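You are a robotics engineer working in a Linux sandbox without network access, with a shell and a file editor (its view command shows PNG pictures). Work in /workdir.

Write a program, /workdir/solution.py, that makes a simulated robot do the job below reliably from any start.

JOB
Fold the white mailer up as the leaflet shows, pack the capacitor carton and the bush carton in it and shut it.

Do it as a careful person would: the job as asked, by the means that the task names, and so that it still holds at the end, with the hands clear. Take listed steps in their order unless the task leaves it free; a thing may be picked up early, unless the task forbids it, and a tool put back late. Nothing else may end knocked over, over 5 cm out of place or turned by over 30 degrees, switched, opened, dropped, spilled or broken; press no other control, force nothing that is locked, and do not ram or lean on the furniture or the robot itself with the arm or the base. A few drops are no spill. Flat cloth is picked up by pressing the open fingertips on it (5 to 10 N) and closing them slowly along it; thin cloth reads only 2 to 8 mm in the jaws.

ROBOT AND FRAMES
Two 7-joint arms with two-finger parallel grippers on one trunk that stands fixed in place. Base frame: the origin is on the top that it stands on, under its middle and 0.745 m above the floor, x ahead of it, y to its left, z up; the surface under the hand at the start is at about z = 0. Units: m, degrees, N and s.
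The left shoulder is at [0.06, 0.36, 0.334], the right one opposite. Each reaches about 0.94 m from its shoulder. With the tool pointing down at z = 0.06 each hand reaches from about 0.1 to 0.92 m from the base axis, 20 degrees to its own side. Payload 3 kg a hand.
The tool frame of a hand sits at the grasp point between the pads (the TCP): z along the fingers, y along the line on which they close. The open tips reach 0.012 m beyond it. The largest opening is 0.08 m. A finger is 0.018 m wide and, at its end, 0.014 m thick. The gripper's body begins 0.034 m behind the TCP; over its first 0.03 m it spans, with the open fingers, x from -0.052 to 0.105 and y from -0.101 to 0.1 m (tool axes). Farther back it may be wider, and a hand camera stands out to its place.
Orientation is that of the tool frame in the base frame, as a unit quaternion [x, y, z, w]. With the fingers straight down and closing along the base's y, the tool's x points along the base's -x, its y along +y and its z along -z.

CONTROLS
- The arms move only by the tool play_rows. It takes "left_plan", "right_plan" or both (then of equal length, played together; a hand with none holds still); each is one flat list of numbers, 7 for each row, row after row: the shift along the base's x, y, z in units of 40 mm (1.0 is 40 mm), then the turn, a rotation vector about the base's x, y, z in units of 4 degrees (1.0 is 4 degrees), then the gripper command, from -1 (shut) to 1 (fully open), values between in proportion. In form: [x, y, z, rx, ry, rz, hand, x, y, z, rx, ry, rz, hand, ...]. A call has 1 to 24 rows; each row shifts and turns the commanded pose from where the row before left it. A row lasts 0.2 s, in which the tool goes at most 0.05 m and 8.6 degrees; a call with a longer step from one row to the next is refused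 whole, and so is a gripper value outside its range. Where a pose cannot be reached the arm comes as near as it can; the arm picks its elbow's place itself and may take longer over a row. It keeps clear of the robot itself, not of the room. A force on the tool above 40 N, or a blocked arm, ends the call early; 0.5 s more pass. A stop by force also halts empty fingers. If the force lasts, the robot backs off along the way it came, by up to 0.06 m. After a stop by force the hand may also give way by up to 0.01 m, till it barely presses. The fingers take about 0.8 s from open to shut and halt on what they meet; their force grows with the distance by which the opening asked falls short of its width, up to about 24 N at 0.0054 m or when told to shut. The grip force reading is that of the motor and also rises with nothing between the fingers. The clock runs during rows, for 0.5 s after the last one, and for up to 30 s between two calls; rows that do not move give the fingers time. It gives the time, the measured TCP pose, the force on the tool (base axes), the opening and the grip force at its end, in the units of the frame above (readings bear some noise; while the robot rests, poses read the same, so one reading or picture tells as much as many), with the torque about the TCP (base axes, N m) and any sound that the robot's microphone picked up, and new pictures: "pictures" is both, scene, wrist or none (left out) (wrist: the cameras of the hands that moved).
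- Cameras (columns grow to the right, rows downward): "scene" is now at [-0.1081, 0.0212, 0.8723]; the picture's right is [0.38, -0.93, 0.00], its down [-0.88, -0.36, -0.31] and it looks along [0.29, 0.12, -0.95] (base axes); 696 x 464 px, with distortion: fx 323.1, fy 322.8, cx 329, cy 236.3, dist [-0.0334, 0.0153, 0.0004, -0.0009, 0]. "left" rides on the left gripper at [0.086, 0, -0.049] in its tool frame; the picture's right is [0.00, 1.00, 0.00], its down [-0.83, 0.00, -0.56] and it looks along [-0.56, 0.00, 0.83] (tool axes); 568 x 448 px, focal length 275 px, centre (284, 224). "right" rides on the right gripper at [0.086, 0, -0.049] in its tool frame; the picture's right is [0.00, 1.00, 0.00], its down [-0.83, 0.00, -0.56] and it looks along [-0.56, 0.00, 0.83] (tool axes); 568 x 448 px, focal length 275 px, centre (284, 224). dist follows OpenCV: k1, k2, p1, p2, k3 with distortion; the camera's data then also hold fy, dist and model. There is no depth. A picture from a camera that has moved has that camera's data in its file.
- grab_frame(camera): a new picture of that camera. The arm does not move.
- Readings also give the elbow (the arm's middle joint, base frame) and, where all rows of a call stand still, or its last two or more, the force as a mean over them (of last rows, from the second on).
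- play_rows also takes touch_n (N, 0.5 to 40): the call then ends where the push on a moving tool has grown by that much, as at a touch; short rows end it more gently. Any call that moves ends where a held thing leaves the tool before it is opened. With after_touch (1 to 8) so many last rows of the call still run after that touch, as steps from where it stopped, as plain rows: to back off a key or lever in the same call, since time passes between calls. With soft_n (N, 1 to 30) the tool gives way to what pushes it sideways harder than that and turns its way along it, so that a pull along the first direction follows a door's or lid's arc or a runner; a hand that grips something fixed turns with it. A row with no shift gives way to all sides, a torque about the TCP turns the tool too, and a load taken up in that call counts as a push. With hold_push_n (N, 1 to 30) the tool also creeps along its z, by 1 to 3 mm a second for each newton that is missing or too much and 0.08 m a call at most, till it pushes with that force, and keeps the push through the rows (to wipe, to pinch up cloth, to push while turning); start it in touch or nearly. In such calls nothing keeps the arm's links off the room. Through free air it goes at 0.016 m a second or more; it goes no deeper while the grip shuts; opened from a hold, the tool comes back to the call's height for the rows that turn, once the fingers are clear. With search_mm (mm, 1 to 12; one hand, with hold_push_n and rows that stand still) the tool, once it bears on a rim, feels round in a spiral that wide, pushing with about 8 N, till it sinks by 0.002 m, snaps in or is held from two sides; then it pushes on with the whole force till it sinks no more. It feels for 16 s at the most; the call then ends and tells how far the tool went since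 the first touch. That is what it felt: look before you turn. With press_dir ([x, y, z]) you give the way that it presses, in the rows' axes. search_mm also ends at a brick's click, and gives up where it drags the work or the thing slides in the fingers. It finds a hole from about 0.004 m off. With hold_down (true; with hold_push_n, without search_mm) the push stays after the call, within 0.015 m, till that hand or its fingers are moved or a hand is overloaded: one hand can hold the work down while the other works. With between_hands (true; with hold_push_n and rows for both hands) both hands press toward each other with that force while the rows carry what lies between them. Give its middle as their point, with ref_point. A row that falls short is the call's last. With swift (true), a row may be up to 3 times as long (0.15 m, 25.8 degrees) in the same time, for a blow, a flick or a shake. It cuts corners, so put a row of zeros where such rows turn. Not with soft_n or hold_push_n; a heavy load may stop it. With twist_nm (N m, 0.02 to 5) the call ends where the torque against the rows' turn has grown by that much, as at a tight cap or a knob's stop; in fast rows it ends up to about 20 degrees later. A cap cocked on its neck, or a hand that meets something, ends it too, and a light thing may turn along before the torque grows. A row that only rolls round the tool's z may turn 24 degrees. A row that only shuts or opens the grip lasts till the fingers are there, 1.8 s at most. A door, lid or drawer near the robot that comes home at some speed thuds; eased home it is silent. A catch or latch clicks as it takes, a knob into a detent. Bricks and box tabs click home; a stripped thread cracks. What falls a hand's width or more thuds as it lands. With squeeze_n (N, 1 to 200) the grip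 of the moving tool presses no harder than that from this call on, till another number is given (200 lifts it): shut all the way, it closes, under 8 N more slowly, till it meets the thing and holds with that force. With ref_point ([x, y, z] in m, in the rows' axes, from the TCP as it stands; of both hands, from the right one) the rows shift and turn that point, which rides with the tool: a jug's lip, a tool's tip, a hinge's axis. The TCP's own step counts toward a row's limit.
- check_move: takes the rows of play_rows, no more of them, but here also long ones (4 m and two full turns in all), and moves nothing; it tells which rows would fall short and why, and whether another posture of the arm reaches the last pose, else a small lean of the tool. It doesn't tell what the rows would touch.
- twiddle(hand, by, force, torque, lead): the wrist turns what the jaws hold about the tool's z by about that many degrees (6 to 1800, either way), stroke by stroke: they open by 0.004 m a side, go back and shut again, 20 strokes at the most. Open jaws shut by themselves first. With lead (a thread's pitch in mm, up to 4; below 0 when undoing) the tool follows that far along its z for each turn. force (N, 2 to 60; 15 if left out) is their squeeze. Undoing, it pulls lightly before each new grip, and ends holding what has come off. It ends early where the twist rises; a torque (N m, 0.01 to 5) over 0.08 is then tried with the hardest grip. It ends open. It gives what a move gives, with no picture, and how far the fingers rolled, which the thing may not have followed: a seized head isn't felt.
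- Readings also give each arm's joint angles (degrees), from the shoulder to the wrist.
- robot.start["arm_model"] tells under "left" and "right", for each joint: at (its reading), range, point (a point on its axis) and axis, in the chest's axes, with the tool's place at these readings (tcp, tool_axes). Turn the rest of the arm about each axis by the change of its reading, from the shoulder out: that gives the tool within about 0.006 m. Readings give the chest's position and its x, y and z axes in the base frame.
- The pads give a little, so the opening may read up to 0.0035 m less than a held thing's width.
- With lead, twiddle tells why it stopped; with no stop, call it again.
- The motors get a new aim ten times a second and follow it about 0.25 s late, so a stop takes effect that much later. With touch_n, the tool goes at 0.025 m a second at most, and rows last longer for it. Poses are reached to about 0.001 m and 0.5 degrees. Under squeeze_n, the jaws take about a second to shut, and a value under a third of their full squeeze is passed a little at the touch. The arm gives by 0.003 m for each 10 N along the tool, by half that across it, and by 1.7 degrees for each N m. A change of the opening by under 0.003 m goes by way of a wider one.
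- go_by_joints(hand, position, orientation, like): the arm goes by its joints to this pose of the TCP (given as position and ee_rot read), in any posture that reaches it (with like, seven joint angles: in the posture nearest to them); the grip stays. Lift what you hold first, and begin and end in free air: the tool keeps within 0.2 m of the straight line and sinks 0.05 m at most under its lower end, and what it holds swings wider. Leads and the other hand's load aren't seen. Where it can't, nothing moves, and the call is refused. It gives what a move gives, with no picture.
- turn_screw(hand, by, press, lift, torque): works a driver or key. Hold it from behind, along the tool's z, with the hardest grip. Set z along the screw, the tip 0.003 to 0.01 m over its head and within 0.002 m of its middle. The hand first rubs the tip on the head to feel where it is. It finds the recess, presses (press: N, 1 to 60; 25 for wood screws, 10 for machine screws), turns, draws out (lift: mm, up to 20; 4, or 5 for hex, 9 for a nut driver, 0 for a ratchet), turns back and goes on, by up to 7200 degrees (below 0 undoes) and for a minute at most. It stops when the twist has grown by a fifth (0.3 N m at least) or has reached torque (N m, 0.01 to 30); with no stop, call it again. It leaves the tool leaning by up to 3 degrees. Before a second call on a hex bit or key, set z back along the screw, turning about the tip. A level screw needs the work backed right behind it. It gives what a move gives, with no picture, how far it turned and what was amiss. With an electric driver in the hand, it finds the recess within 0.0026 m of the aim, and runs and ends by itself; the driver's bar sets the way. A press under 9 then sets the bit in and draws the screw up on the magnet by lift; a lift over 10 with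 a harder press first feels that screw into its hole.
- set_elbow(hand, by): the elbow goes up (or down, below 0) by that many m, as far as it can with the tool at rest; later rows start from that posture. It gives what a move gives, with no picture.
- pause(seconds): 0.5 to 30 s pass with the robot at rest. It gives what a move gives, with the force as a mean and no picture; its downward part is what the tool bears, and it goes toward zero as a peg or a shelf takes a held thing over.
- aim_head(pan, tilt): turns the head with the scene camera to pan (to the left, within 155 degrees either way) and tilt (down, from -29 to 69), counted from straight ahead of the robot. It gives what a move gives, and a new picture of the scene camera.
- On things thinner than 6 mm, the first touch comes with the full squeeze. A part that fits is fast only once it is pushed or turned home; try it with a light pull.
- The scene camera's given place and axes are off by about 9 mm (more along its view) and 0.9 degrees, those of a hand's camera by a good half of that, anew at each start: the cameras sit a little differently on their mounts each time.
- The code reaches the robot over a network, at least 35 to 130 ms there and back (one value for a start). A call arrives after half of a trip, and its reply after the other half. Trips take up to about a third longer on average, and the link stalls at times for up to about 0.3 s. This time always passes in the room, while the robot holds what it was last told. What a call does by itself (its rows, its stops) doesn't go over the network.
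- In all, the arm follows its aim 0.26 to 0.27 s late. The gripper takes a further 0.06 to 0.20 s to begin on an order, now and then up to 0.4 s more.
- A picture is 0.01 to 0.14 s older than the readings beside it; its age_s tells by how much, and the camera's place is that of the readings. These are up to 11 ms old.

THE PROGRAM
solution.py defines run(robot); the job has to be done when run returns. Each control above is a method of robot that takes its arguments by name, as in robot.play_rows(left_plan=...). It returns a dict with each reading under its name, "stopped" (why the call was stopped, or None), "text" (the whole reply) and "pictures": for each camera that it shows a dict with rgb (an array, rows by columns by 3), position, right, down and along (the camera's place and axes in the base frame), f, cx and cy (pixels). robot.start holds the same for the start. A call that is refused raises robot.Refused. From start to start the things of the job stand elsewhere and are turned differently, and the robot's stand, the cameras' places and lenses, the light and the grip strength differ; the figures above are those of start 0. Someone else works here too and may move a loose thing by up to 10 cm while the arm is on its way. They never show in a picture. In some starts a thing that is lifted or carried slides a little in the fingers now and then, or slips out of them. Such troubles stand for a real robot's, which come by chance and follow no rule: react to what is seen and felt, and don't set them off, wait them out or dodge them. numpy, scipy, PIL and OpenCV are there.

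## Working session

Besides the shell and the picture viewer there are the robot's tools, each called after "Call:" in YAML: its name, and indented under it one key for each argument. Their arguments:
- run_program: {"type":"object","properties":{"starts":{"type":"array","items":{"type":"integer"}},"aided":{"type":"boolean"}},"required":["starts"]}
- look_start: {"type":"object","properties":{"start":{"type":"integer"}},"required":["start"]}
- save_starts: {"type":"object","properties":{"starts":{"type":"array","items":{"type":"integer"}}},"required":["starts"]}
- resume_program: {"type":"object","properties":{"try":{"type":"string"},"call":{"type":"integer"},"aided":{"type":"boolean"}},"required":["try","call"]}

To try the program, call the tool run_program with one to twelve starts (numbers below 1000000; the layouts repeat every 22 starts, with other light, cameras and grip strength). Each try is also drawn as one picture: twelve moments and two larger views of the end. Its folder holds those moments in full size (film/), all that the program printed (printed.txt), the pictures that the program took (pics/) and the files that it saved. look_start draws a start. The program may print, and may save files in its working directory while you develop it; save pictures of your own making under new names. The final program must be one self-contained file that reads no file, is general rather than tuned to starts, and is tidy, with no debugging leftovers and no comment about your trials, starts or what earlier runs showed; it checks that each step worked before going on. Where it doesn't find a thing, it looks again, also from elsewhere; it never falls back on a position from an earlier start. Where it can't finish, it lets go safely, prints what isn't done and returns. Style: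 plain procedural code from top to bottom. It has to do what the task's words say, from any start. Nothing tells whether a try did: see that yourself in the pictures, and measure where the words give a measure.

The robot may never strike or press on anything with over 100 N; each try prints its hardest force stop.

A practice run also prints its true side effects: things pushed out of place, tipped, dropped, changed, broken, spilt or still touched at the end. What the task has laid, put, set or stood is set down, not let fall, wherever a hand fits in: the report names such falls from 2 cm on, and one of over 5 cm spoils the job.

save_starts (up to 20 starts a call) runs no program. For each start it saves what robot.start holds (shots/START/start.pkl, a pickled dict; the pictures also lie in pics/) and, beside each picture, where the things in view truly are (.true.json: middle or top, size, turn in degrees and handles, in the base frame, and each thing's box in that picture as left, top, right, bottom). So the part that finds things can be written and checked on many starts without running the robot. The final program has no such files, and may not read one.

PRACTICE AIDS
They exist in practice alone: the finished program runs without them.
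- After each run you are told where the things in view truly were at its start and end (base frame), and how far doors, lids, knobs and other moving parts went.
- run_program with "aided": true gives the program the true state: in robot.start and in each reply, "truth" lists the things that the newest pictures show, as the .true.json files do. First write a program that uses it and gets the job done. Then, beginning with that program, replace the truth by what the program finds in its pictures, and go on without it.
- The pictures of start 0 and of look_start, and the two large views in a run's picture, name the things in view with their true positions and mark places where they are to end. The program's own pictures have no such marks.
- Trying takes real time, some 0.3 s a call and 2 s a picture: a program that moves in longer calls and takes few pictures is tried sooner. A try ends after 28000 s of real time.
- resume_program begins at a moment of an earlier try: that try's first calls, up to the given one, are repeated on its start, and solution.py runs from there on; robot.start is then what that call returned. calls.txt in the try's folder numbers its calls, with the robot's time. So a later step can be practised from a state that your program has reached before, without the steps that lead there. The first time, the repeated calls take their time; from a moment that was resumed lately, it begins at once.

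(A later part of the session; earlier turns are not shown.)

```bash
cd /workdir && ls && wc src/* && cat src/c_steps.py
```

```text
b.sh
dev
ed.py
k.sh
l.sh
lg.sh
lv.sh
mk.py
pics
q.sh
runs
shots
solution.py
src
start0
tx.py
  330  1677 13177 src/a_motion.py
   43   251  2184 src/b_model.py
  479  3105 24358 src/b_vision.py
  868  4921 38504 src/c_steps.py
   30   176  1510 src/d_truth.py
   64   580  4787 src/e_debug.py
 1814 10710 84520 total


# ---------------------------------------------------------------- holding and letting go

def check(condition, complaint):
    if not condition:
        raise Trouble(complaint)


def clamp(hand):
    """Shut the jaws and make sure that they hold one layer of card."""
    set_gap(hand, 0, squeeze_n=200)
    check(1.2 < opening(hand) < 5.5, f'the {hand} hand did not get hold of the card')


def rise(hand):
    """Lift a hand clear of the mailer and take it to where it watches from."""
    pose = now.aim[hand]
    outward = spin(bearing(pose[:2] - SHOULDER[hand]))[:2, 0]
    lean = pose[4:6] + outward * max(0, 330 - (pose[:2] + 4 * pose[4:6] - SHOULDER[hand]) @ outward) / 4
    go(hand, np.r_[pose[:2], max(pose[2], 75), pose[3], lean, pose[6]], step=15)
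    glide(hand, changed((2 * now.aim[hand] + WATCH[hand]) / 3, z=210), WATCH[hand])


def front_grip(side, high, gap=0, above=0):
    """The pose in which the other hand holds the front wall while this side is worked on."""
    angle, y, height, lean = (84, -42, 45, 0) if high else (86, -66, 24, -5)
    height = above or height
    cramped = 303 - np.linalg.norm(at(55, y, 0, side=side)[:2] - SHOULDER[HAND[-side]])
    return at(52.5 + height * cosd(angle), y, 1.5 + height * sind(angle), -90, 90 - angle,
              lean + np.clip(cramped / 4.5, 0, 20), gap, side)


def hold(side, station, high=False):
    """Have the front wall in the hand opposite this side, and the mailer at the station."""
    hand, grip = HAND[-side], partial(front_grip, side, high)
    if now.holder != (side, high):
        let_go()
        look(hand)
        glide(hand, grip(50, 130) + np.r_[spin(now.box[2]) @ [25, 0, 0], 0, 0, 0, 0],
              grip(50, 68), swing=-10 if high else -30)
        go(hand, grip(36 if high else 48), step=5, touch_n=12)
        clamp(hand)
        now.holder = side, high
    carry(station, hand)
    show(hand, 'held')  #D


def let_go():
    if now.holder:
        side, high = now.holder
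        now.holder = None
        set_gap(HAND[-side], 36)
        go(HAND[-side], front_grip(side, high, 36, 72))
        glide(HAND[-side], at(70, -45, 150, -80, gap=36, side=side), WATCH[HAND[-side]])


def retreat():
    """Let go of everything and lift both hands clear, the working hand first."""
    hands = sorted(SIDE, key=lambda hand: -now.aim[hand][2])
    now.holder = None
    for hand in hands * 2:
        try:
            if hand == 'right' and now.carrying:
                now.carrying = False
                wait(1)
                if opening(hand) > 10:
                    go(hand, changed(now.aim[hand], z=9), step=5, touch_n=4)
            if now.aim[hand][2] < 215:
                set_gap(hand, min(80, opening(hand) + 20))
                rise(hand)
        except Trouble as trouble:
            print(f'While drawing back the {hand} hand: {trouble}')


# ---------------------------------------------------------------- getting ready

def park():
    """Take both hands to where they hide nothing and look down on the table beside the robot."""
    glide('right', changed(now.aim['right'], z=330), PARK['right'])
    if now.aim['left'][1] < 50:
        glide('left', [370, -60, 300, 80, 0, 0, 80])
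    glide('left', PARK['left'])


def slot_grip(side, facing, z, gap):
    """The pose with the edges of both fingertips in the two slots of one side."""
    pose = at(0, 81 * side - 1.5 * facing, z, 90 * facing, 0, -35 * facing, gap, by=(-9, 0, 0))
    return changed(pose, heading=wrap(pose[3] - 80) + 80)


def way_to_work_place():
    """Places that take the flat blank to where it is folded, without sweeping farther ahead."""
    x, y, turn = now.box
    corners = np.vstack([panel.corners for panel in PANELS.values()])
    ahead = lambda angle: (corners @ spin(angle)[0, :2]).max()
    limit = max(385, x + ahead(turn))
    way = [np.array([min(np.clip(x, 192, 215), limit - ahead(angle)), -112, angle])
           for angle in np.linspace(turn, 0, int(abs(turn) / 15) + 2)]
    return list(np.linspace(now.box, way[0], int(abs(y + 112) / 50) + 2)[1:-1]) + way


def best_slot_grip(way):
    """The grip that takes the blank the farthest along its way, and how many places that is."""
    start, best = now.box, (0, None)
    for side, facing in ((1, 1), (-1, 1), (1, -1), (-1, -1)):
        poses = [slot_grip(side, facing, 90, 41), slot_grip(side, facing, -10, 41)]
        held = in_box(poses[-1])
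        for now.box in way:
            poses.append(at(*held))
        now.box = start
        for count in range(len(way), best[0], -1):
            part = poses[:count + 2]
            wrists = [pose[0] - 220 * tool_axes(pose)[0, 2] for pose in part]
            if max(wrists) < 425 and reachable('left', *part):
                best = count, (side, facing)
                break
    return best


def nudge_blank():
    """Turn the blank by pushing at the edge of its tuck flap, to bring its slots within reach."""
    way = np.sign(now.box[2])
    edge = partial(at, -228, -94 * way, lean_x=4)
    heading = wrap(now.box[2] - 130, 180) + 130
    glide('left', changed(edge(60), heading=heading))
    go('left', changed(edge(7), heading=heading))
    go('left', changed(edge(.8), heading=heading), step=1.5)
    carry(now.box - [0, 0, 40 * way], 'left', holding=False)


def slide_blank(grip, way):
    """Slide the flat blank along, held by the web between two slots, as far as the arm gets."""
    try:
        go('left', slot_grip(*grip, 90, 41))
        look('left', now.aim['left'], still=True)
        go('left', slot_grip(*grip, 7, 41), step=20)
        go('left', slot_grip(*grip, -.5, 41), step=1.5, rest=1)
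        set_gap('left', 0, squeeze_n=200)
        show('left', 'slot')  #D
        check(27 < opening('left') < 36, 'the fingertips missed the slots')
        go('left', raised(now.aim['left'], .8))
        for place in way:
            carry(place, 'left')
    except Trouble as trouble:
        check('out of reach' in str(trouble), trouble)
    set_gap('left', 41)


def place_blank():
    """Bring the flat blank to where it is folded."""
    before = np.zeros(3)
    for _ in range(6):
        look('left', np.r_[now.box[:2] + [80, 30], 130, 45, 0, 0, 80])
        now.box[2] = wrap(now.box[2] - 70) + 70
        way = way_to_work_place()
        if np.all(np.abs(way[-1] - now.box) < [6, 8, 3]):
            return
        stuck, before = np.abs(now.box - before).max() < 3, now.box.copy()
        count, grip = (0, None) if stuck else best_slot_grip(way)
        print('   slot', grip, count, len(way), now.box)  #D
        if grip:
            slide_blank(grip, way[:count])
        else:
            nudge_blank()
        go('left', raised(now.aim['left'], 8), step=3)
        go('left', changed(now.aim['left'], z=80))
    raise Trouble('the blank does not come to its place')


# ---------------------------------------------------------------- front and back wall

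CORNER = (-9, -FINGER, 0)   # the rear outer corner of the shut fingertips


def press_down(pose):
    """Pin the blank to the table with the right hand's fingertips."""
    go('right', changed(pose, z=9))
    go('right', changed(pose, z=-5.5), step=1.2, rest=2)
    show('right', 'press')  #D
    check(force('right')[2] > 8, 'the right hand does not bear on the blank')


def pin_floor():
    """Bring the right hand down on the back of the floor."""
    look('left')
    glide('left', PARK['left'])
    glide('right', [330, -90, 170, -180, 0, 0, 80])
    go('right', [250, -100, 100, -180, 0, 0, 80], at(-38, 22, 50, -180, 4, gap=80))
    press_down(at(-38, 22, 0, -180, 4, gap=80))
    glide('left', WATCH['left'], [310, -10, 190, 70, 0, 0, 80])
    look_from_front(still=True)


def look_from_front(expected=None, still=False):
    """Look with the left hand, its wrist turned away from the right one."""
    glide('left', at(135, 50, 110, 0, 0, 8, 80), swing=-24)
    look('left', now.aim['left'], expected, still)


def lift_by_edge(hand, on_edge):
    """Press a fingertip against the cut edge of a flat panel and swing it up by friction."""
    go(hand, raised(on_edge(0, 4), 70), raised(on_edge(0, 4), 6))
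    go(hand, raised(on_edge(0, 4), .2), step=1.2, rest=1)
    go(hand, raised(on_edge(0, -6), .2), step=1.2, rest=1)
    show(hand, 'push')  #D
    go(hand, *[raised(on_edge(angle, -6), -.3) for angle in range(5, 71, 5)])
    show(hand, 'lifted')  #D
    go(hand, on_edge(70, 15), step=5)


def raise_front():
    """Lift the front wall by its edge, then bend it far over so that it stays up."""
    def on_edge(angle, off):
        radius = 58.5 + off
        return at(52.5 + radius * cosd(angle), 50, radius * sind(angle), 0, angle / 9, 13, by=CORNER)

    def on_face(angle, off):
        return at(52.5 + 48 * cosd(angle) + off * sind(angle), 80,
                  1.5 + 48 * sind(angle) - off * cosd(angle),
                  np.interp(angle, [45, 130], [55, 20]),
                  np.interp(angle, [45, 75, 130], [22, 32, 41]), 6, by=CORNER)

    if now.fold['front'] < 15:
        place_blank()
    pin_floor()
    if now.fold['front'] < 25:
        lift_by_edge('left', on_edge)
    outside = partial(at, 111, 80, heading=55, lean_x=17, lean_y=6, by=CORNER)
    glide('left', outside(60), swing=25)
    go('left', outside(24))
    go('left', on_face(45, 9.5), on_face(60, 7.5), on_face(75, 6.5), on_face(90, 5.5), step=7)
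    go('left', on_face(105, 2.5), on_face(120, 2.5), on_face(130, 2.5), step=7)
    show('left', 'over')  #D
    wait(25)
    go('left', on_face(105, 2.5), on_face(80, 6.5), outside(70), step=10)
    look_from_front({'front': 73})
    check(now.fold['front'] > 60, 'the front wall does not stay up')


def crease_back():
    """Pin the back wall and tip the floor up, so that the lid then stands off the table."""
    def on_wall(angle, radius, above=0):
        return at(-52.5 + radius * cosd(angle), 60, .7 + radius * sind(angle) + above, 0,
                  np.interp(angle, [10, 47], [0, 24]), 7, by=CORNER)

    if now.aim['right'][2] > 0:
        pin_floor()
    go('right', raised(now.aim['right'], 14), step=4)
    press_down(at(-66, 20, 0, -180, 4, gap=80))
    look_from_front(still=True)
    go('left', on_wall(0, 138, 30), on_wall(0, 138, 4))
    go('left', on_wall(0, 110), step=4)
    go('left', on_wall(0, 102), step=1.2, rest=1)
    show('left', 'push')  #D
    go('left', *[on_wall(angle, np.interp(angle, [20, 47], [102, 105]))
                 for angle in np.linspace(2.5, 47, 19)], rest=1)
    show('left', 'tipped')  #D
    go('left', on_wall(35, 106), on_wall(22, 106), on_wall(18, 116), step=10)
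    go('left', changed(now.aim['left'], z=80), at(95, 110, 130, 35))
    glide('left', WATCH['left'])
    # The right hand slides forward over the floor, which lays it flat, and pushes the mailer on.
    go('right', changed(now.aim['right'], z=5.5), step=3)
    go('right', at(30, 0, 5.5, -180, gap=80), step=10)
    go('right', at(42.5, 0, 5.5, -180, gap=80), step=3)
    carry([294, -106, 0], 'right', holding=False)
    go('right', at(20, 0, 5.5, -180, gap=80), at(10, -126, 14, -160, gap=80))
    settle('right', -60)
    look('left', expected={'back': 6})
    check(now.fold['back'] > 2, 'the lid still lies flat')


def wing_grip(angle, gap=0):
    """The pose that holds the lid by its left wing, with the back wall at this angle."""
    pose = at(-52.5, 114, 138.5, 90, 0, 20, gap, finger=-1, by=(0, 0, -22))
    hinge, turn = at(-52.5, 0, 1.5)[:3], rotation(spin(now.box[2]) @ [0, angle - 90, 0])
    return pose_of(hinge + turn @ (pose[:3] - hinge), turn @ tool_axes(pose), pose[3], gap)


def raise_back():
    """Swing the lid up by its wing, grip it, and bend the back wall far over with it."""
    def on_wing(angle, heading, lean_x, lean_y, y=125.5, depth=14, off=0):
        radius = 133 + (125.5 - y) * .35
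        return at(-52.5 - radius * cosd(angle), y, 1.5 + radius * sind(angle), heading, lean_x,
                  lean_y, 80, finger=-1, by=(0, off, -depth))

    if now.aim['right'][2] > 20:
        look('left')
        if now.fold['back'] > 60:
            return
        glide('right', at(28, -124, 90, -160, gap=80), at(10, -126, 14, -160, gap=80), swing=-60)
    press_down(at(28, -124, 0, -160, -3.8, -1.4, 80))
    look('left', expected={'back': 13}, still=True)
    glide('left', at(-104, 106, 150, 15, gap=80))
    go('left', on_wing(14, 12, -4, 18.5, depth=-30, off=15),
       on_wing(14, 12, -4, 18.5, depth=18, off=10))
    go('left', on_wing(14, 16, -4, 18.5, depth=18, off=1), on_wing(23, 20, -4, 19, depth=15),
       on_wing(32, 25, -4.5, 19, depth=12), on_wing(34, 45, -5, 19), on_wing(36, 68, -5, 19),
       on_wing(40, 68, -6, 19, 105), step=10)
    go('left', *[on_wing(*row) for row in np.vstack([
        np.linspace([40, 68, -6, 20, 105, 14], [75, 85, -6, 20, 108, 18], 8),
        np.linspace([79, 86, -4, 20, 109, 19], [92, 90, 2, 20, 114, 22], 4)])], step=14, rest=1)
    go('left', *[wing_grip(92, gap) for gap in range(70, -1, -10)])
    show('left', 'wing')  #D
    clamp('left')

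    go('right', changed(now.aim['right'], z=12), step=5)
    go('right', at(26, -126, 28, -160, 5, 0, 80), at(24, -135, 70, -160, 16, 0, 80),
       at(70, -165, 100, -150, 16, 0, 80))
    glide('right', ASIDE)

    # Lifted, the floor hangs from the back wall; set down on its front edge, it folds the crease.
    carry([228, -200, -9], 'left', lift=4)
    for angle, lift in ((94, 4), (94, 70), (105, 55), (115, 35), (125, 15)):
        glide('left', raised(wing_grip(angle), lift), swing=angle - 70)
    go('left', wing_grip(135), step=12, holding=True)
    show('left', 'over')  #D
    wait(25)
    go('left', wing_grip(120), wing_grip(105), raised(wing_grip(96), 4), step=15, holding=True)
    for now.box in np.linspace(now.box, SIDE_STATION[1], 4)[1:]:
        glide('left', raised(wing_grip(96), 4), swing=25)
    go('left', wing_grip(94), step=3, holding=True)
    set_gap('left', 80)
    go('left', at(-45, 142, 120, 90, gap=80), at(10, 135, 150, 75, gap=80))
    look('left', expected={'back': 75})
    check(now.fold['back'] > 60, 'the back wall does not stay up')


# ---------------------------------------------------------------- ears and side walls

SIDE_STATION = {1: [236, -96, 12], -1: [198, 32, 16]}


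def fold_ears(side):
    """Bend both ears of a side far in, so that they stay nearly square."""
    hand = HAND[side]
    pad = partial(at, side=side, finger=-1)
    back = partial(at, side=side, finger=1, by=(0, FINGER, 0))
    hold(side, SIDE_STATION[side])
    go(HAND[-side], changed(now.aim[HAND[-side]], z=front_grip(side, False)[2] - 1.5))
    look(hand)

    glide(hand, back(74, 117, 80, -7, -4, 0, 16), back(74, 117, 30, -7, -4, 0, 16))
< truncated lines 369-552 >
...OULDER['right']
        spot = SHOULDER['right'] + way * max(1, 325 / np.linalg.norm(way))
        if now.aim['right'][1] > 100:
            glide('right', [350, 110, 230, -50, 0, 0, gap])
        if now.aim['right'][1] > -330 > spot[1]:
            glide('right', ASIDE)
        glide('right', [*spot, 150, bearing(way) - 90, 0, 0, gap])


def carton_grips(name):
    """Ways to take a carton, as (heading, lean, width), with the plainest first."""
    carton, grips = now.cartons[name], []
    others = [other for key, other in now.cartons.items() if key != name]
    for quarter in range(4):
        heading = now.aim['right'][3] + wrap(carton.place[2] + 90 * quarter - now.aim['right'][3])
        width = carton.size[1 - quarter % 2]
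        fingers = [carton.place[:2] + way * (width / 2 + 18) * spin(heading)[:2, 1]
                   for way in (1, -1)]
        blocked = any(np.all(np.abs((finger - other.place[:2]) @ spin(other.place[2])[:2, :2])
                             < np.array(other.size[:2]) / 2 + 12)
                      for finger in fingers for other in others)
        cost = 100 * blocked + 8 * (quarter % 2) + abs(heading - now.aim['right'][3]) / 30
        grips += [(cost + abs(lean) + 3 * abs(skew), heading + skew, lean, width)
                  for lean in (0, 12, -15, 22, 30, -30) for skew in (0, -9, 9)]
    return [grip[1:] for grip in sorted(grips)]


def choose_grip(name):
    """Look at a carton from close by and find a grip on it that the right arm can reach."""
    find_carton(name)
    for heading, lean, width in carton_grips(name):
        grip = partial(carton_grip, now.cartons[name].place, heading, lean, min(80, width + 24))
        if reachable('right', grip(60), grip(-4), grip(24), drawn_away(grip(24))):
            return heading, lean, width
    raise Trouble(f'the {name} is out of reach')


def pick_up(name, heading, lean, width):
    gap, place, height = min(80, width + 24), now.cartons[name].place, now.cartons[name].size[2]
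    go('right', carton_grip(place, heading, lean, gap, 60))
    if lean == 0 and not now.retrying:
        check(spot_carton(name, 'right') and np.hypot(*(now.cartons[name].place - place)[:2]) < 12,
              f'the {name} is not seen where it was')
    go('right', carton_grip(place, heading, lean, gap, height + 2))
    go('right', carton_grip(place, heading, lean, gap), step=5, touch_n=8)
    set_gap('right', 0, squeeze_n=14)
    show('right', f'gripped {heading:.0f} {lean}')  #D
    check(abs(opening('right') - width) < 5, f'the {name} is not in the jaws')
    now.carrying = True
    go('right', carton_grip(place, heading, lean, 0, 24), holding=True, roughly=True)


def set_aside(name, width):
    """Set the held carton down on a free spot where it is out of the way and easy to take."""
    pose = now.aim['right']
    others = [other.place[:2] for key, other in now.cartons.items() if key != name]
    room = lambda spot: min([72] + [np.linalg.norm(other - spot) for other in others])
    spot = np.array(max(SPOTS[1 if pose[1] > 0 else -1], key=room))
    lean = pose[4] * cosd(pose[3]) + pose[5] * sind(pose[3])
    easy = bearing(spot - SHOULDER['right']) - 120 + 90 * (width > now.cartons[name].size[1])
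    heading = pose[3] + np.clip(wrap(easy - pose[3], 180), -45, 45)
    grip = partial(carton_grip, spot, heading, lean)
    go('right', drawn_away(pose), raised(grip(0), 24), step=15, holding=True, roughly=True)
    go('right', raised(grip(0), 24), raised(grip(0), 6), step=15, holding=True)
    go('right', raised(grip(0), 1), step=2)
    now.carrying = False
    set_gap('right', min(80, width + 16))
    go('right', grip(min(80, width + 16), 70), roughly=True)
    now.cartons[name].place[:2] = spot


def ready_carton(name):
    """Have a carton lie clear of the mailer where an upright hand can take it by its width."""
    for _ in range(4):
        heading, lean, width = choose_grip(name)
        carton = now.cartons[name]
        in_the_way = not now.latched and -420 < carton.place[1] < 172
        if lean == 0 and width == carton.size[1] and not in_the_way:
            return heading, lean, width
        pick_up(name, heading, lean, width)
        set_aside(name, width)
    raise Trouble(f'the {name} cannot be laid ready')


def clear_table():
    """Move the cartons that lie in the way, or that the standing lid would put out of reach."""
    names = [name for name in CARTONS if now.cartons[name].place[1] > -420]
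    for name in sorted(names, key=lambda name: -now.cartons[name].place[0]):
        ready_carton(name)
    if names:
        glide('right', [330, 60, 230, -50, 0, 0, 80], raised(WATCH['right'], 80))
    glide('right', ALOFT)
    glide('left', PARK['left'])


def packed(name):
    """Whether a carton was last seen lying inside the mailer."""
    carton = now.cartons[name]
    x, y = spin(-now.box[2])[:2, :2] @ (carton.place[:2] - now.box[:2])
    return abs(x) < 40 and abs(y) < 66 and carton.size[2] < 50


def pack(name):
    """Set a carton down on the mailer's floor, beside the other one."""
    def lower(x, y, z, gap=0):
        pose = at(x, y, z, gap=gap)
        hop('right', pose, posture_with_roll('right', pose, -55))
        check(gap or opening('right') > 10, f'the {name} has slipped out of the fingers')

    if now.holder or np.any(np.abs(now.box - PACK_STATION) > [20, 20, 12]):
        glide('right', ASIDE)
        if now.holder:
            carry([215, -45, 5], 'left')
        hold(-1, PACK_STATION, high=True)
        let_go()
    if now.aim['left'][2] < 300:
        glide('left', PARK['left'])
    look('right')
    if spot_carton(name, 'right') and packed(name):
        return
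    pick_up(name, *ready_carton(name))
    if now.aim['right'][1] > 0:
        go('right', changed(now.aim['right'], z=90), holding=True)
        glide('right', at(-120, 195, 120), at(-10, 190, 120), at(25, 110, 115))
    else:
        go('right', changed(now.aim['right'], z=70), holding=True)
        glide('right', [375, -450, 90, -110, 0, 0, 0], [350, -220, 100, -60, 0, 0, 0])
    beside = [in_box(np.r_[now.cartons[other].place, 0, 0, 0, 0])[1]
              for other in CARTONS if other != name and packed(other)]
    y = -27 * np.sign(beside[0]) if beside else -27
    for x, z in ((20, 100), (6, 75), (6, 45), (6, 18)):
        lower(x, y, z)
    show('right', 'in')  #D
    gap, now.carrying = opening('right') + 10, False
    set_gap('right', gap, squeeze_n=200)
    for x, z in ((6, 45), (6, 75), (30, 110)):
        lower(x, y, z, gap)
    now.cartons[name].place = np.r_[at(6, y, 0)[:2], now.box[2]]
    set_gap('right', 80)
    check(spot_carton(name, 'right') and packed(name), f'the {name} does not lie in the mailer')


# ---------------------------------------------------------------- the lid

def fold_wing(side):
    """Bend a wing of the lid flat against the lid, so that it stays turned in."""
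    hand = HAND[side]
    outer, inner = partial(at, side=side, finger=-1), partial(at, side=side, finger=1)
    if not now.holder:
        glide('right', ASIDE)
    hold(side, [225 - 3 * side, -32 - 50 * side, 0], high=True)
    look(hand)
    glide(hand, at(0, 150, 190, 70, 10, 0, 80, side), outer(-84, 118, 160, 85, 14, 0, 80),
          outer(-88, 118, 118, 85, 14, 0, 80))
    go(hand, outer(-52, 116, 118, 88, 16, 3, 80), outer(-36, 108, 118, 82, 20, 5, 80),
       outer(-26, 96, 118, 72, 22, 8, 60), outer(-22, 85, 118, 62, 22, 10, 50), step=10, rest=1)
    show(hand, 'wing 90')  #D
    go(hand, outer(-22, 108, 118, 55, 26, 8, 50), outer(0, 126, 130, 30, 28, 6, 50),
       outer(0, 138, 130, 5, 28, 1, 0), rest=3)
    go(hand, inner(-46, 140, 112, 0, 32, 2, 0))
    go(hand, inner(-44, 118, 112, 0, 33, 8, 0), inner(-30, 90, 112, -5, 33, 10, 30),
       inner(-32, 70, 112, -5, 33, 13, 60), inner(-42, 54, 112, -5, 33, 15, 80),
       inner(-52, 48, 112, -5, 33, 15, 80), step=8, rest=1)
    show(hand, 'wing 170')  #D
    wait(3)
    go(hand, inner(-38, 56, 112, -5, 33, 15, 80), inner(-24, 80, 112, -5, 30, 9, 80),
       inner(-14, 100, 112, 0, 23, 4, 80), at(25, 122, 150, 10, 10, 0, 80, side), step=10)
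    look(hand, expected={('wing', side): 99})
    carry([235, -30, 0], HAND[-side])
    check(now.fold['wing', side] > 85, 'the wing does not stay in')


def fold_tuck():
    """Grip the tuck flap and bend it forward, then push its edge down farther."""
    def gripped(angle, x, gap=0, length=18):
        return at(x + length * sind(angle), 40, 160.5 + length * cosd(angle), 90 + angle / 11,
                  angle, 10, gap)

    def on_edge(angle, ahead, above):
        lid = np.interp(angle, [22, 36, 100], [-6, 3, 7])     # leaning back, it would tip the mailer
        return at(-58.7 + 101 * sind(lid) + 50.5 * sind(lid + angle) + ahead, 40,
                  60.2 + 101 * cosd(lid) + 50.5 * cosd(lid + angle) + above, 90,
                  np.interp(angle, [65, 100], [0, 23]), 0, 80, by=(0, 42, -46))

    hold(1, [242, -38, -13], high=True)
    look('left')
    if now.fold['tuck'] < 15:
        glide('left', gripped(0, -68, 80, 70))
        go('left', gripped(0, -68, 80), step=12)
        go('left', gripped(-3, -64, 20), gripped(-3, -60))
        clamp('left')
        go('left', gripped(20, -62), gripped(45, -66), turn=4, rest=1)
        show('left', 'bent')  #D
        go('left', gripped(18, -60))
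        set_gap('left', 80)
        go('left', gripped(0, -55, 80, 70))
        now.fold['tuck'] = 20
        glide('left', WATCH['left'])
    let_go()
    look('left')
    glide('left', on_edge(22, 15, 70))
    go('left', on_edge(22, 3, 8), step=15)
    go('left', *[on_edge(angle, 1, 0) for angle in np.linspace(25, 100, 12)], step=6, rest=1)
    show('left', 'pushed')  #D
    go('left', on_edge(70, 20, 5), on_edge(45, 25, 85))
    now.fold['lid'] = 8
    look('left', expected={'tuck': 58})
    check(now.fold['tuck'] > 30, 'the tuck flap does not stay bent')


def rear(x, z, lean_x=18, lean_y=0):
    """The pose with the rear edge of one fingertip here, in the mailer's middle plane."""
    return at(x, 0, z, -45, lean_x, lean_y, 80, finger=-1, by=(-9, 0, 0))


def look_at_lid(expected=None):
    look('right', at(120, -70, 160, -35, gap=80), expected)


def draw_near():
    """Slide the mailer toward the post by its right wall, which the bent tuck flap leaves free."""
    grip = partial(at, 38, -85, lean_x=25, gap=40)
    glide('left', PARK['left'])
    look_at_lid()
    glide('right', grip(110))
    go('right', grip(70), grip(45), step=5, touch_n=12)
    set_gap('right', 0, squeeze_n=12)
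    check(6 < opening('right') < 14, 'the right hand did not get hold of the wall')
    carry([170, 0, 0], 'right')
    show('right', 'drawn')  #D
    set_gap('right', 40, squeeze_n=200)
    go('right', grip(110))


def crease_lid():
    """Pull the lid far forward by its top edge, so that it stays half shut."""
    def on_lid(angle, radius, lean=20):
        return rear(-65 + radius * sind(angle), 64 + radius * cosd(angle), lean)

    look_at_lid()
    if now.fold['lid'] < 30:
        glide('right', rear(60, 215, 15))
        go('right', rear(-68, 215, 15))
        go('right', rear(-64, 176, 15), on_lid(10, 104, 15), on_lid(30, 106), step=7, rest=1)
        show('right', 'lid 30')  #D
        go('right', on_lid(50, 109), on_lid(70, 112, 22), on_lid(86, 116, 25), step=7)
        show('right', 'creased')  #D
        wait(10)
        go('right', on_lid(65, 120), on_lid(45, 125), rear(42, 175), step=10)
        look_at_lid({'lid': 44})
    check(now.fold['lid'] > 28, 'the lid does not stay forward')


def shut():
    """Back the mailer against the post's foot, steer the tuck flap in and press the lid down."""
    def flat(x, z, lean_x=12, lean_y=-15):
        return at(x, -55, z, -45, lean_x, lean_y, 80, finger=1, by=(9, 0, 0))

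    look_at_lid()
    glide('right', rear(42, 175))
    go('right', rear(45, 125), rear(47, 106), step=5, rest=1)
    show('right', 'on')  #D
    ahead = spin(now.box[2])[:, 0]
    carry(now.box + ahead * (107 - ahead @ now.box), 'right', holding=False)
    show('right', 'foot')  #D
    go('right', rear(42, 92), rear(41, 80), rear(43, 70, 20, -4), step=4, rest=1)
    show('right', 'tucked')  #D
    go('right', flat(2, 72, 16, -12), flat(12, 68), flat(25, 61), step=3, turn=2)
    show('right', 'pressed')  #D
    wait(20)
    go('right', flat(25, 100), at(120, -40, 150, -45, 10, gap=80))
    now.fold['tuck'] = 88
    look_at_lid({'lid': 90})
    check(now.fold['lid'] + now.fold['back'] > 168, 'the lid does not stay shut')


# ---------------------------------------------------------------- the job

def begin(robot):
    now.robot, now.arms = robot, robot.start['arm_model']
    now.reading = robot.pause(seconds=.5)
    now.aim = {}
    for hand, side in SIDE.items():
        joints = now.reading[hand + '_joint angles']
        now.aim[hand] = measured(hand, side * (180 - joints[0] - joints[2] + joints[4] + joints[6]))
    now.box = np.zeros(3)
    now.fold = dict.fromkeys(PANELS, 0.)
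    now.mounts = {camera: np.zeros(6) for camera in ('scene', *SIDE)}
    now.gains = {camera: colour_gains(camera, robot.start['pictures'][camera]['rgb'])
                 for camera in now.mounts}
    now.cartons, now.latched, now.calibrated = {}, set(), set()
    now.holder, now.carrying, now.retrying, now.clicks = None, False, False, 0


def survey():
    park()
    find_mailer()
    for name in CARTONS:
        search_carton(name)


STEPS = [
    ('finding the things', survey),
    ('clearing the table', clear_table),
    ('measuring the left camera', calibrate, 'left'),
    ('placing the blank', place_blank),
    ('measuring the right camera', calibrate, 'right'),
    ('raising the front wall', raise_front),
    ('creasing the back wall', crease_back),
    ('raising the back wall', raise_back),
    ('folding the left ears', fold_ears, 1),
    ('raising the left wall', raise_side, 1),
    ('rolling the left wall in', close_side, 1),
    ('folding the right ears', fold_ears, -1),
    ('raising the right wall', raise_side, -1),
    ('rolling the right wall in', close_side, -1),
    *[(f'packing the {name}', pack, name) for name in CARTONS],
    ('folding the right wing', fold_wing, -1),
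    ('folding the left wing', fold_wing, 1),
    ('folding the tuck flap', fold_tuck),
    ('drawing the mailer near', draw_near),
    ('creasing the lid', crease_lid),
    ('shutting the lid', shut),
]


def run(robot):
    begin(robot)
    for number, (title, step, *arguments) in enumerate(STEPS):
        for now.retrying in range(TRIES):
            try:
                debug_step(number, title)  #D
                step(*arguments)
                break
            except Trouble as trouble:
                print(f'While {title}: {trouble}')
                debug_trouble()  #D
                retreat()
        else:
            print('Not done: ' + ', '.join(step[0] for step in STEPS[number:]))
            return
    print('The mailer is folded, packed and shut.')
```

```bash
cd /workdir && cat src/a_motion.py
```

```text
"""Fold the flat mailer, pack the two cartons in it and shut it.

Lengths are in mm and angles in degrees.
A hand's pose is [x, y, z, heading, lean_x, lean_y, gap]: the point between the fingertips'
ends, the side that the camera is on, the way that the wrist leans, and the jaws' opening.
The mailer's frame lies under the middle of its floor, with x toward the front wall.
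A side is 1 for the mailer's left and -1 for its right; the hand of that side does the work
on it while the other hand holds the front wall.
"""
from contextlib import suppress
from functools import partial
from types import SimpleNamespace

import cv2
import numpy as np
from scipy.spatial.transform import Rotation

HAND = {1: 'left', -1: 'right'}
SIDE = {'left': 1, 'right': -1}
SHOULDER = {'left': np.array([60., 360.]), 'right': np.array([60., -360.])}
PARK = {'left': [235, 115, 330, 75, 0, 0, 80], 'right': [285, -600, 330, -135, 11, 11, 80]}
WATCH = {'left': [255, 45, 230, 75, 0, 0, 80], 'right': [335, -150, 220, -55, 0, 0, 80]}
ASIDE = [395, -310, 230, -120, 0, 0, 80]    # the right hand, between those two
ALOFT = [500, -440, 450, -135, 0, 0, 80]    # the right hand, with its arm well off the table
TRIES = 4
TIP = 12.3      # from the TCP to the fingertips' ends
FINGER = 14     # thickness of a fingertip
CARTONS = {'capacitor carton': (62, 40, 18), 'bush carton': (55, 36, 17)}

# robot, its last reading, each hand's commanded pose, and what is known of the things
now = SimpleNamespace()


class Trouble(Exception):
    """A step did not go as planned."""


# ---------------------------------------------------------------- poses

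def sind(angle):
    return np.sin(np.radians(angle))


def cosd(angle):
    return np.cos(np.radians(angle))


def wrap(angle, period=360):
    return (angle + period / 2) % period - period / 2


def bearing(vector):
    return np.degrees(np.arctan2(vector[1], vector[0]))


def rotation(vector):
    return Rotation.from_rotvec(vector, degrees=True).as_matrix()


def spin(angle):
    return rotation([0, 0, angle])


def tool_axes(pose):
    return rotation([-pose[5], pose[4], 0]) @ spin(pose[3]) @ np.diag([1., -1, -1])


def tcp(pose):
    """The TCP of a pose, in m."""
    return (np.asarray(pose[:3]) - tool_axes(pose)[:, 2] * TIP) / 1000


def pose_of(point, axes, near, gap):
    """The pose with these tool axes whose heading is the nearest to `near`."""
    up = -axes[:, 2]
    level = np.hypot(up[0], up[1])
    lean = up[:2] / max(level, 1e-9) * bearing([up[2], level])
    heading = bearing(rotation([lean[1], -lean[0], 0]) @ axes[:, 0])
    return np.r_[point, near + wrap(heading - near), lean, gap]


def changed(pose, **parts):
    pose = np.array(pose, float)
    for name, value in parts.items():
        pose[['x', 'y', 'z', 'heading', 'lean_x', 'lean_y', 'gap'].index(name)] = value
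    return pose


def raised(pose, by):
    return changed(pose, z=pose[2] + by)


def at(x, y, z, heading=0, lean_x=0, lean_y=0, gap=0, side=1, finger=0, by=(0, 0, 0)):
    """The pose that puts a point of the hand at a place in the mailer's frame.

    That point lies `by` (tool axes) from the middle between the fingertips, or from the pad of
    a finger (1 or -1 along the tool's y). With side -1 everything is mirrored.
    """
    turn = spin(now.box[2])
    pose = np.r_[turn @ [x, side * y, z] + [*now.box[:2], 0], side * heading + now.box[2],
                 turn[:2, :2] @ [lean_x, side * lean_y], gap]
    pose[:3] -= tool_axes(pose) @ [by[0], side * (by[1] + finger * gap / 2), by[2]]
    return pose


def in_box(pose):
    """A pose in the mailer's frame."""
    turn = spin(-now.box[2])
    return np.r_[turn @ np.subtract(pose[:3], [*now.box[:2], 0]), pose[3] - now.box[2],
                 turn[:2, :2] @ pose[4:6], pose[6]]


def measured(hand, near=None):
    axes = Rotation.from_quat(now.reading[hand + '_ee_rot']).as_matrix()
    point = np.array(now.reading[hand + '_position']) * 1000 + axes[:, 2] * TIP
    return pose_of(point, axes, now.aim[hand][3] if near is None else near, opening(hand))


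def opening(hand):
    return now.reading[hand + '_width'] * 1000


def force(hand):
    """The force on a hand, in the mailer's axes."""
    felt = now.reading.get(hand + '_mean force', now.reading[hand + '_ft_force'])
    return spin(-now.box[2]) @ felt


# ---------------------------------------------------------------- the arms' postures

def chain(hand, joints):
    """The TCP (m), the tool's axes, and a point and the axis of each joint."""
    model = now.arms[hand]
    points, axes = np.array(model['point']), np.array(model['axis'])
    turn, shift = np.eye(3), np.array(now.reading['chest position'], float)
    for i, step in enumerate(rotation(axes * np.subtract(joints, model['at'])[:, None])):
        point = points[i].copy()
        points[i], axes[i] = turn @ point + shift, turn @ axes[i]
        turn = turn @ step
        shift = points[i] - turn @ point
    return turn @ model['tcp'] + shift, turn @ np.array(model['tool_axes']).T, points, axes


def jacobian(tip, points, axes):
    return np.vstack([np.cross(axes, tip - points).T, .3 * axes.T])


def pose_error(pose, tip, axes):
    turn = Rotation.from_matrix(tool_axes(pose) @ axes.T).as_rotvec()
    return np.degrees(np.r_[tcp(pose) - tip, .3 * turn])


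def nearest_posture(hand, pose, joints, count=7):
    """The joint angles nearest to these that reach the pose; only the first `count` move."""
    joints = np.array(joints, float)
    for _ in range(30):
        tip, turn, points, axes = chain(hand, joints)
        error = pose_error(pose, tip, turn)
        if np.linalg.norm(error) < .01:
            break
        step = np.linalg.lstsq(jacobian(tip, points, axes)[:, :count], error, rcond=1e-3)[0]
        joints[:count] += step * min(1, 12 / np.abs(step).max())
    return joints


def posture(hand, pose, swing=0):
    """Joint angles for a pose with the elbow up and the forearm rolled by about `swing`."""
    side, unit = SIDE[hand], np.eye(7)
    base = -side * bearing(pose[:2] - SHOULDER[hand])
    joints = np.array([base, 10, 0, 140, swing, 30, side * pose[3] - 180 + base - swing])
    signs = np.array([-side, 1, -side])
    for _ in range(40):
        tip, turn, points, axes = chain(hand, joints)
        axes[:3], points[:3] = np.eye(3), points[1]     # the shoulder as one ball joint
        weights = np.array([1, 2.5, 12 * (joints[3] > 172), 6 * (joints[5] < -29)])
        wishes = np.array([unit[4], axes[3, 1] * unit[0] - axes[3, 0] * unit[1], unit[3], unit[5]])
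        misses = [swing - joints[4], -np.degrees(axes[3, 2]), 172 - joints[3], -29 - joints[5]]
        step = np.linalg.lstsq(
            np.vstack([3000 * jacobian(tip, points, axes), wishes * weights[:, None], .7 * unit]),
            np.r_[3000 * pose_error(pose, tip, turn), misses * weights, np.zeros(7)],
            rcond=None)[0]
        step *= min(1, 12 / np.abs(step).max())
        shoulder = (Rotation.from_rotvec(step[:3], degrees=True)
                    * Rotation.from_euler('ZYZ', joints[:3] * signs, degrees=True))
        a, b, c = shoulder.as_euler('ZYZ', degrees=True) * signs
        joints = np.r_[(a, b, c) if abs(c) < 90 else (wrap(a + 180), -b, wrap(c + 180)),
                       joints[3:] + step[3:]]
        if np.abs(step).max() < .1:
            break
    if abs(joints[1]) < 4:      # an upright upper arm turns at its first joint alone
        joints = nearest_posture(hand, pose, joints + joints[2] * (unit[0] - unit[2]))
    return joints


def posture_with_roll(hand, pose, roll):
    """Joint angles for a pose with the last joint at `roll`, which sets the wrist's place."""
    joints = posture(hand, pose)
    for angle in np.linspace(joints[6], roll, 8)[1:]:
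        joints = nearest_posture(hand, pose, np.r_[joints[:6], angle], 6)
    return joints


# ---------------------------------------------------------------- moving

def plan(start, poses):
    """The flat list of rows that leads from one pose through the others."""
    rows = []
    for pose in poses:
        turn = Rotation.from_matrix(tool_axes(pose) @ tool_axes(start).T).as_rotvec(degrees=True)
        rows += [*(tcp(pose) - tcp(start)) / .04, *turn / 4, np.clip(pose[6] / 40 - 1, -1, 1)]
        start = pose
    return [float(value) for value in rows]


def note(reply, hands):
    """Take over the readings after a move. Returns why it stopped or fell short, if it did."""
    now.reading = reply
    now.clicks += reply['text'].count('click')
    debug_reply(reply)  #D
    why = reply['stopped'] or ('out of reach' if 'out of reach' in reply['text'] else '')
    for hand in SIDE if reply['stopped'] else hands:
        error = measured(hand) - now.aim[hand]
        if why:
            now.aim[hand][:6] += error[:6]
        elif np.linalg.norm(error[:3]) > 5 + np.linalg.norm(force(hand)) / 1.5:
            now.aim[hand][:3] += error[:3]
    return why


def play(paths, rest=0, holding=False, roughly=False, **options):
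    """Move each hand through its poses, one row for each, and then rest for so many rows."""
    count = max(map(len, paths.values())) + rest
    paths = {hand: list(path) + [path[-1]] * (count - len(path)) for hand, path in paths.items()}
    size = int(np.ceil(count / np.ceil(count / 24)))
    first = 0
    while first < count:
        parts = {hand: path[first:first + size] for hand, path in paths.items()}
        try:
            reply = now.robot.play_rows(
                **{hand + '_plan': plan(now.aim[hand], part) for hand, part in parts.items()},
                **options)
        except now.robot.Refused as refusal:
            raise Trouble(f'a move was refused: {refusal}')
        for hand, part in parts.items():
            now.aim[hand] = np.array(part[-1], float)
        why = note(reply, paths)
        if roughly and why == 'out of reach':
            why = ''
        if why and (holding or 'left the tool' not in why):
            raise Trouble(why)
        if why:     # card that only brushed the fingers has left them: go on from there
            distances = sum(np.linalg.norm((part - measured(hand))[:, :6], axis=1)
                            for hand, part in parts.items())
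            first += int(distances.argmin())
        else:
            first += size


def go(hand, *way, step=30, turn=7, **options):
    """Move a hand along straight lines through these poses, `step` mm a row at the most."""
    start, path = now.aim[hand], []
    for pose in np.array(way, float):
        angle = np.linalg.norm((pose - start)[3:6])
        distance = np.linalg.norm(tcp(pose) - tcp(start)) * 1000
        count = int(max(1, np.ceil(distance / step - 1e-6), np.ceil(angle / turn)))
        path += list(np.linspace(start, pose, count + 1)[1:])
        start = pose
    play({hand: path}, **options)


def set_gap(hand, gap, **options):
    go(hand, changed(now.aim[hand], gap=gap), rest=3, **options)


def wait(seconds):
    now.reading = now.robot.pause(seconds=seconds)


def reachable(hand, *way):
    rows = plan(now.aim[hand], np.array(way, float))
    text = now.robot.check_move(**{hand + '_plan': rows})['text']
    open('texts.txt', 'a').write(f'CHECK {np.round(way[-1])} {text}\n====\n')  #D
    return 'short by' not in text


def by_joints(hand, pose, joints):
    reply = now.robot.go_by_joints(
        hand=hand, position=tcp(pose).tolist(), like=joints.tolist(),
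        orientation=Rotation.from_matrix(tool_axes(pose)).as_quat().tolist())
    now.aim[hand][:6] = pose[:6]
    why = note(reply, [hand])
    if why:
        raise Trouble(why)


def hop(hand, pose, joints, stride=30):
    """Go to a pose and a posture in hops so short that the hand keeps to the straight line."""
    if abs(pose[6] - now.aim[hand][6]) > 1:
        go(hand, changed(now.aim[hand], gap=pose[6]))
    start = np.array(now.reading[hand + '_joint angles'])
    count = int(np.abs(joints - start).max() / stride) + 2
    try:
        for via, like in zip(np.linspace(now.aim[hand], pose, count)[1:],
                             np.linspace(start, joints, count)[1:]):
            by_joints(hand, via, nearest_posture(hand, via, like))
    except now.robot.Refused:
        print('   hop refused', hand, np.round(via), np.round(like), str(__import__('sys').exc_info()[1])[:110])  #D
        go(hand, pose)


def glide(hand, *way, swing=0):
    """Move through free air, arriving at each pose in a well-defined posture."""
    for pose in np.array(way, float):
        hop(hand, pose, posture(hand, pose, swing))


def settle(hand, swing=0):
    glide(hand, now.aim[hand], swing=swing)


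def carry(goal, *hands, lift=0, holding=True):
    """Move the hands as one with the mailer, so that it comes to the goal (x, y, turn)."""
    held = {hand: in_box(now.aim[hand]) for hand in hands}
    change = goal - now.box
    count = int(max(np.hypot(*change[:2]) / 12, abs(change[2]) / 4, abs(lift) / 8)) + 1
    paths = {hand: [] for hand in hands}
    for i, now.box in enumerate(np.linspace(now.box, goal, count + 1)[1:], 1):
        for hand in hands:
            paths[hand].append(raised(at(*held[hand]), lift * i / count))
    play(paths, rest=1, holding=holding)
```

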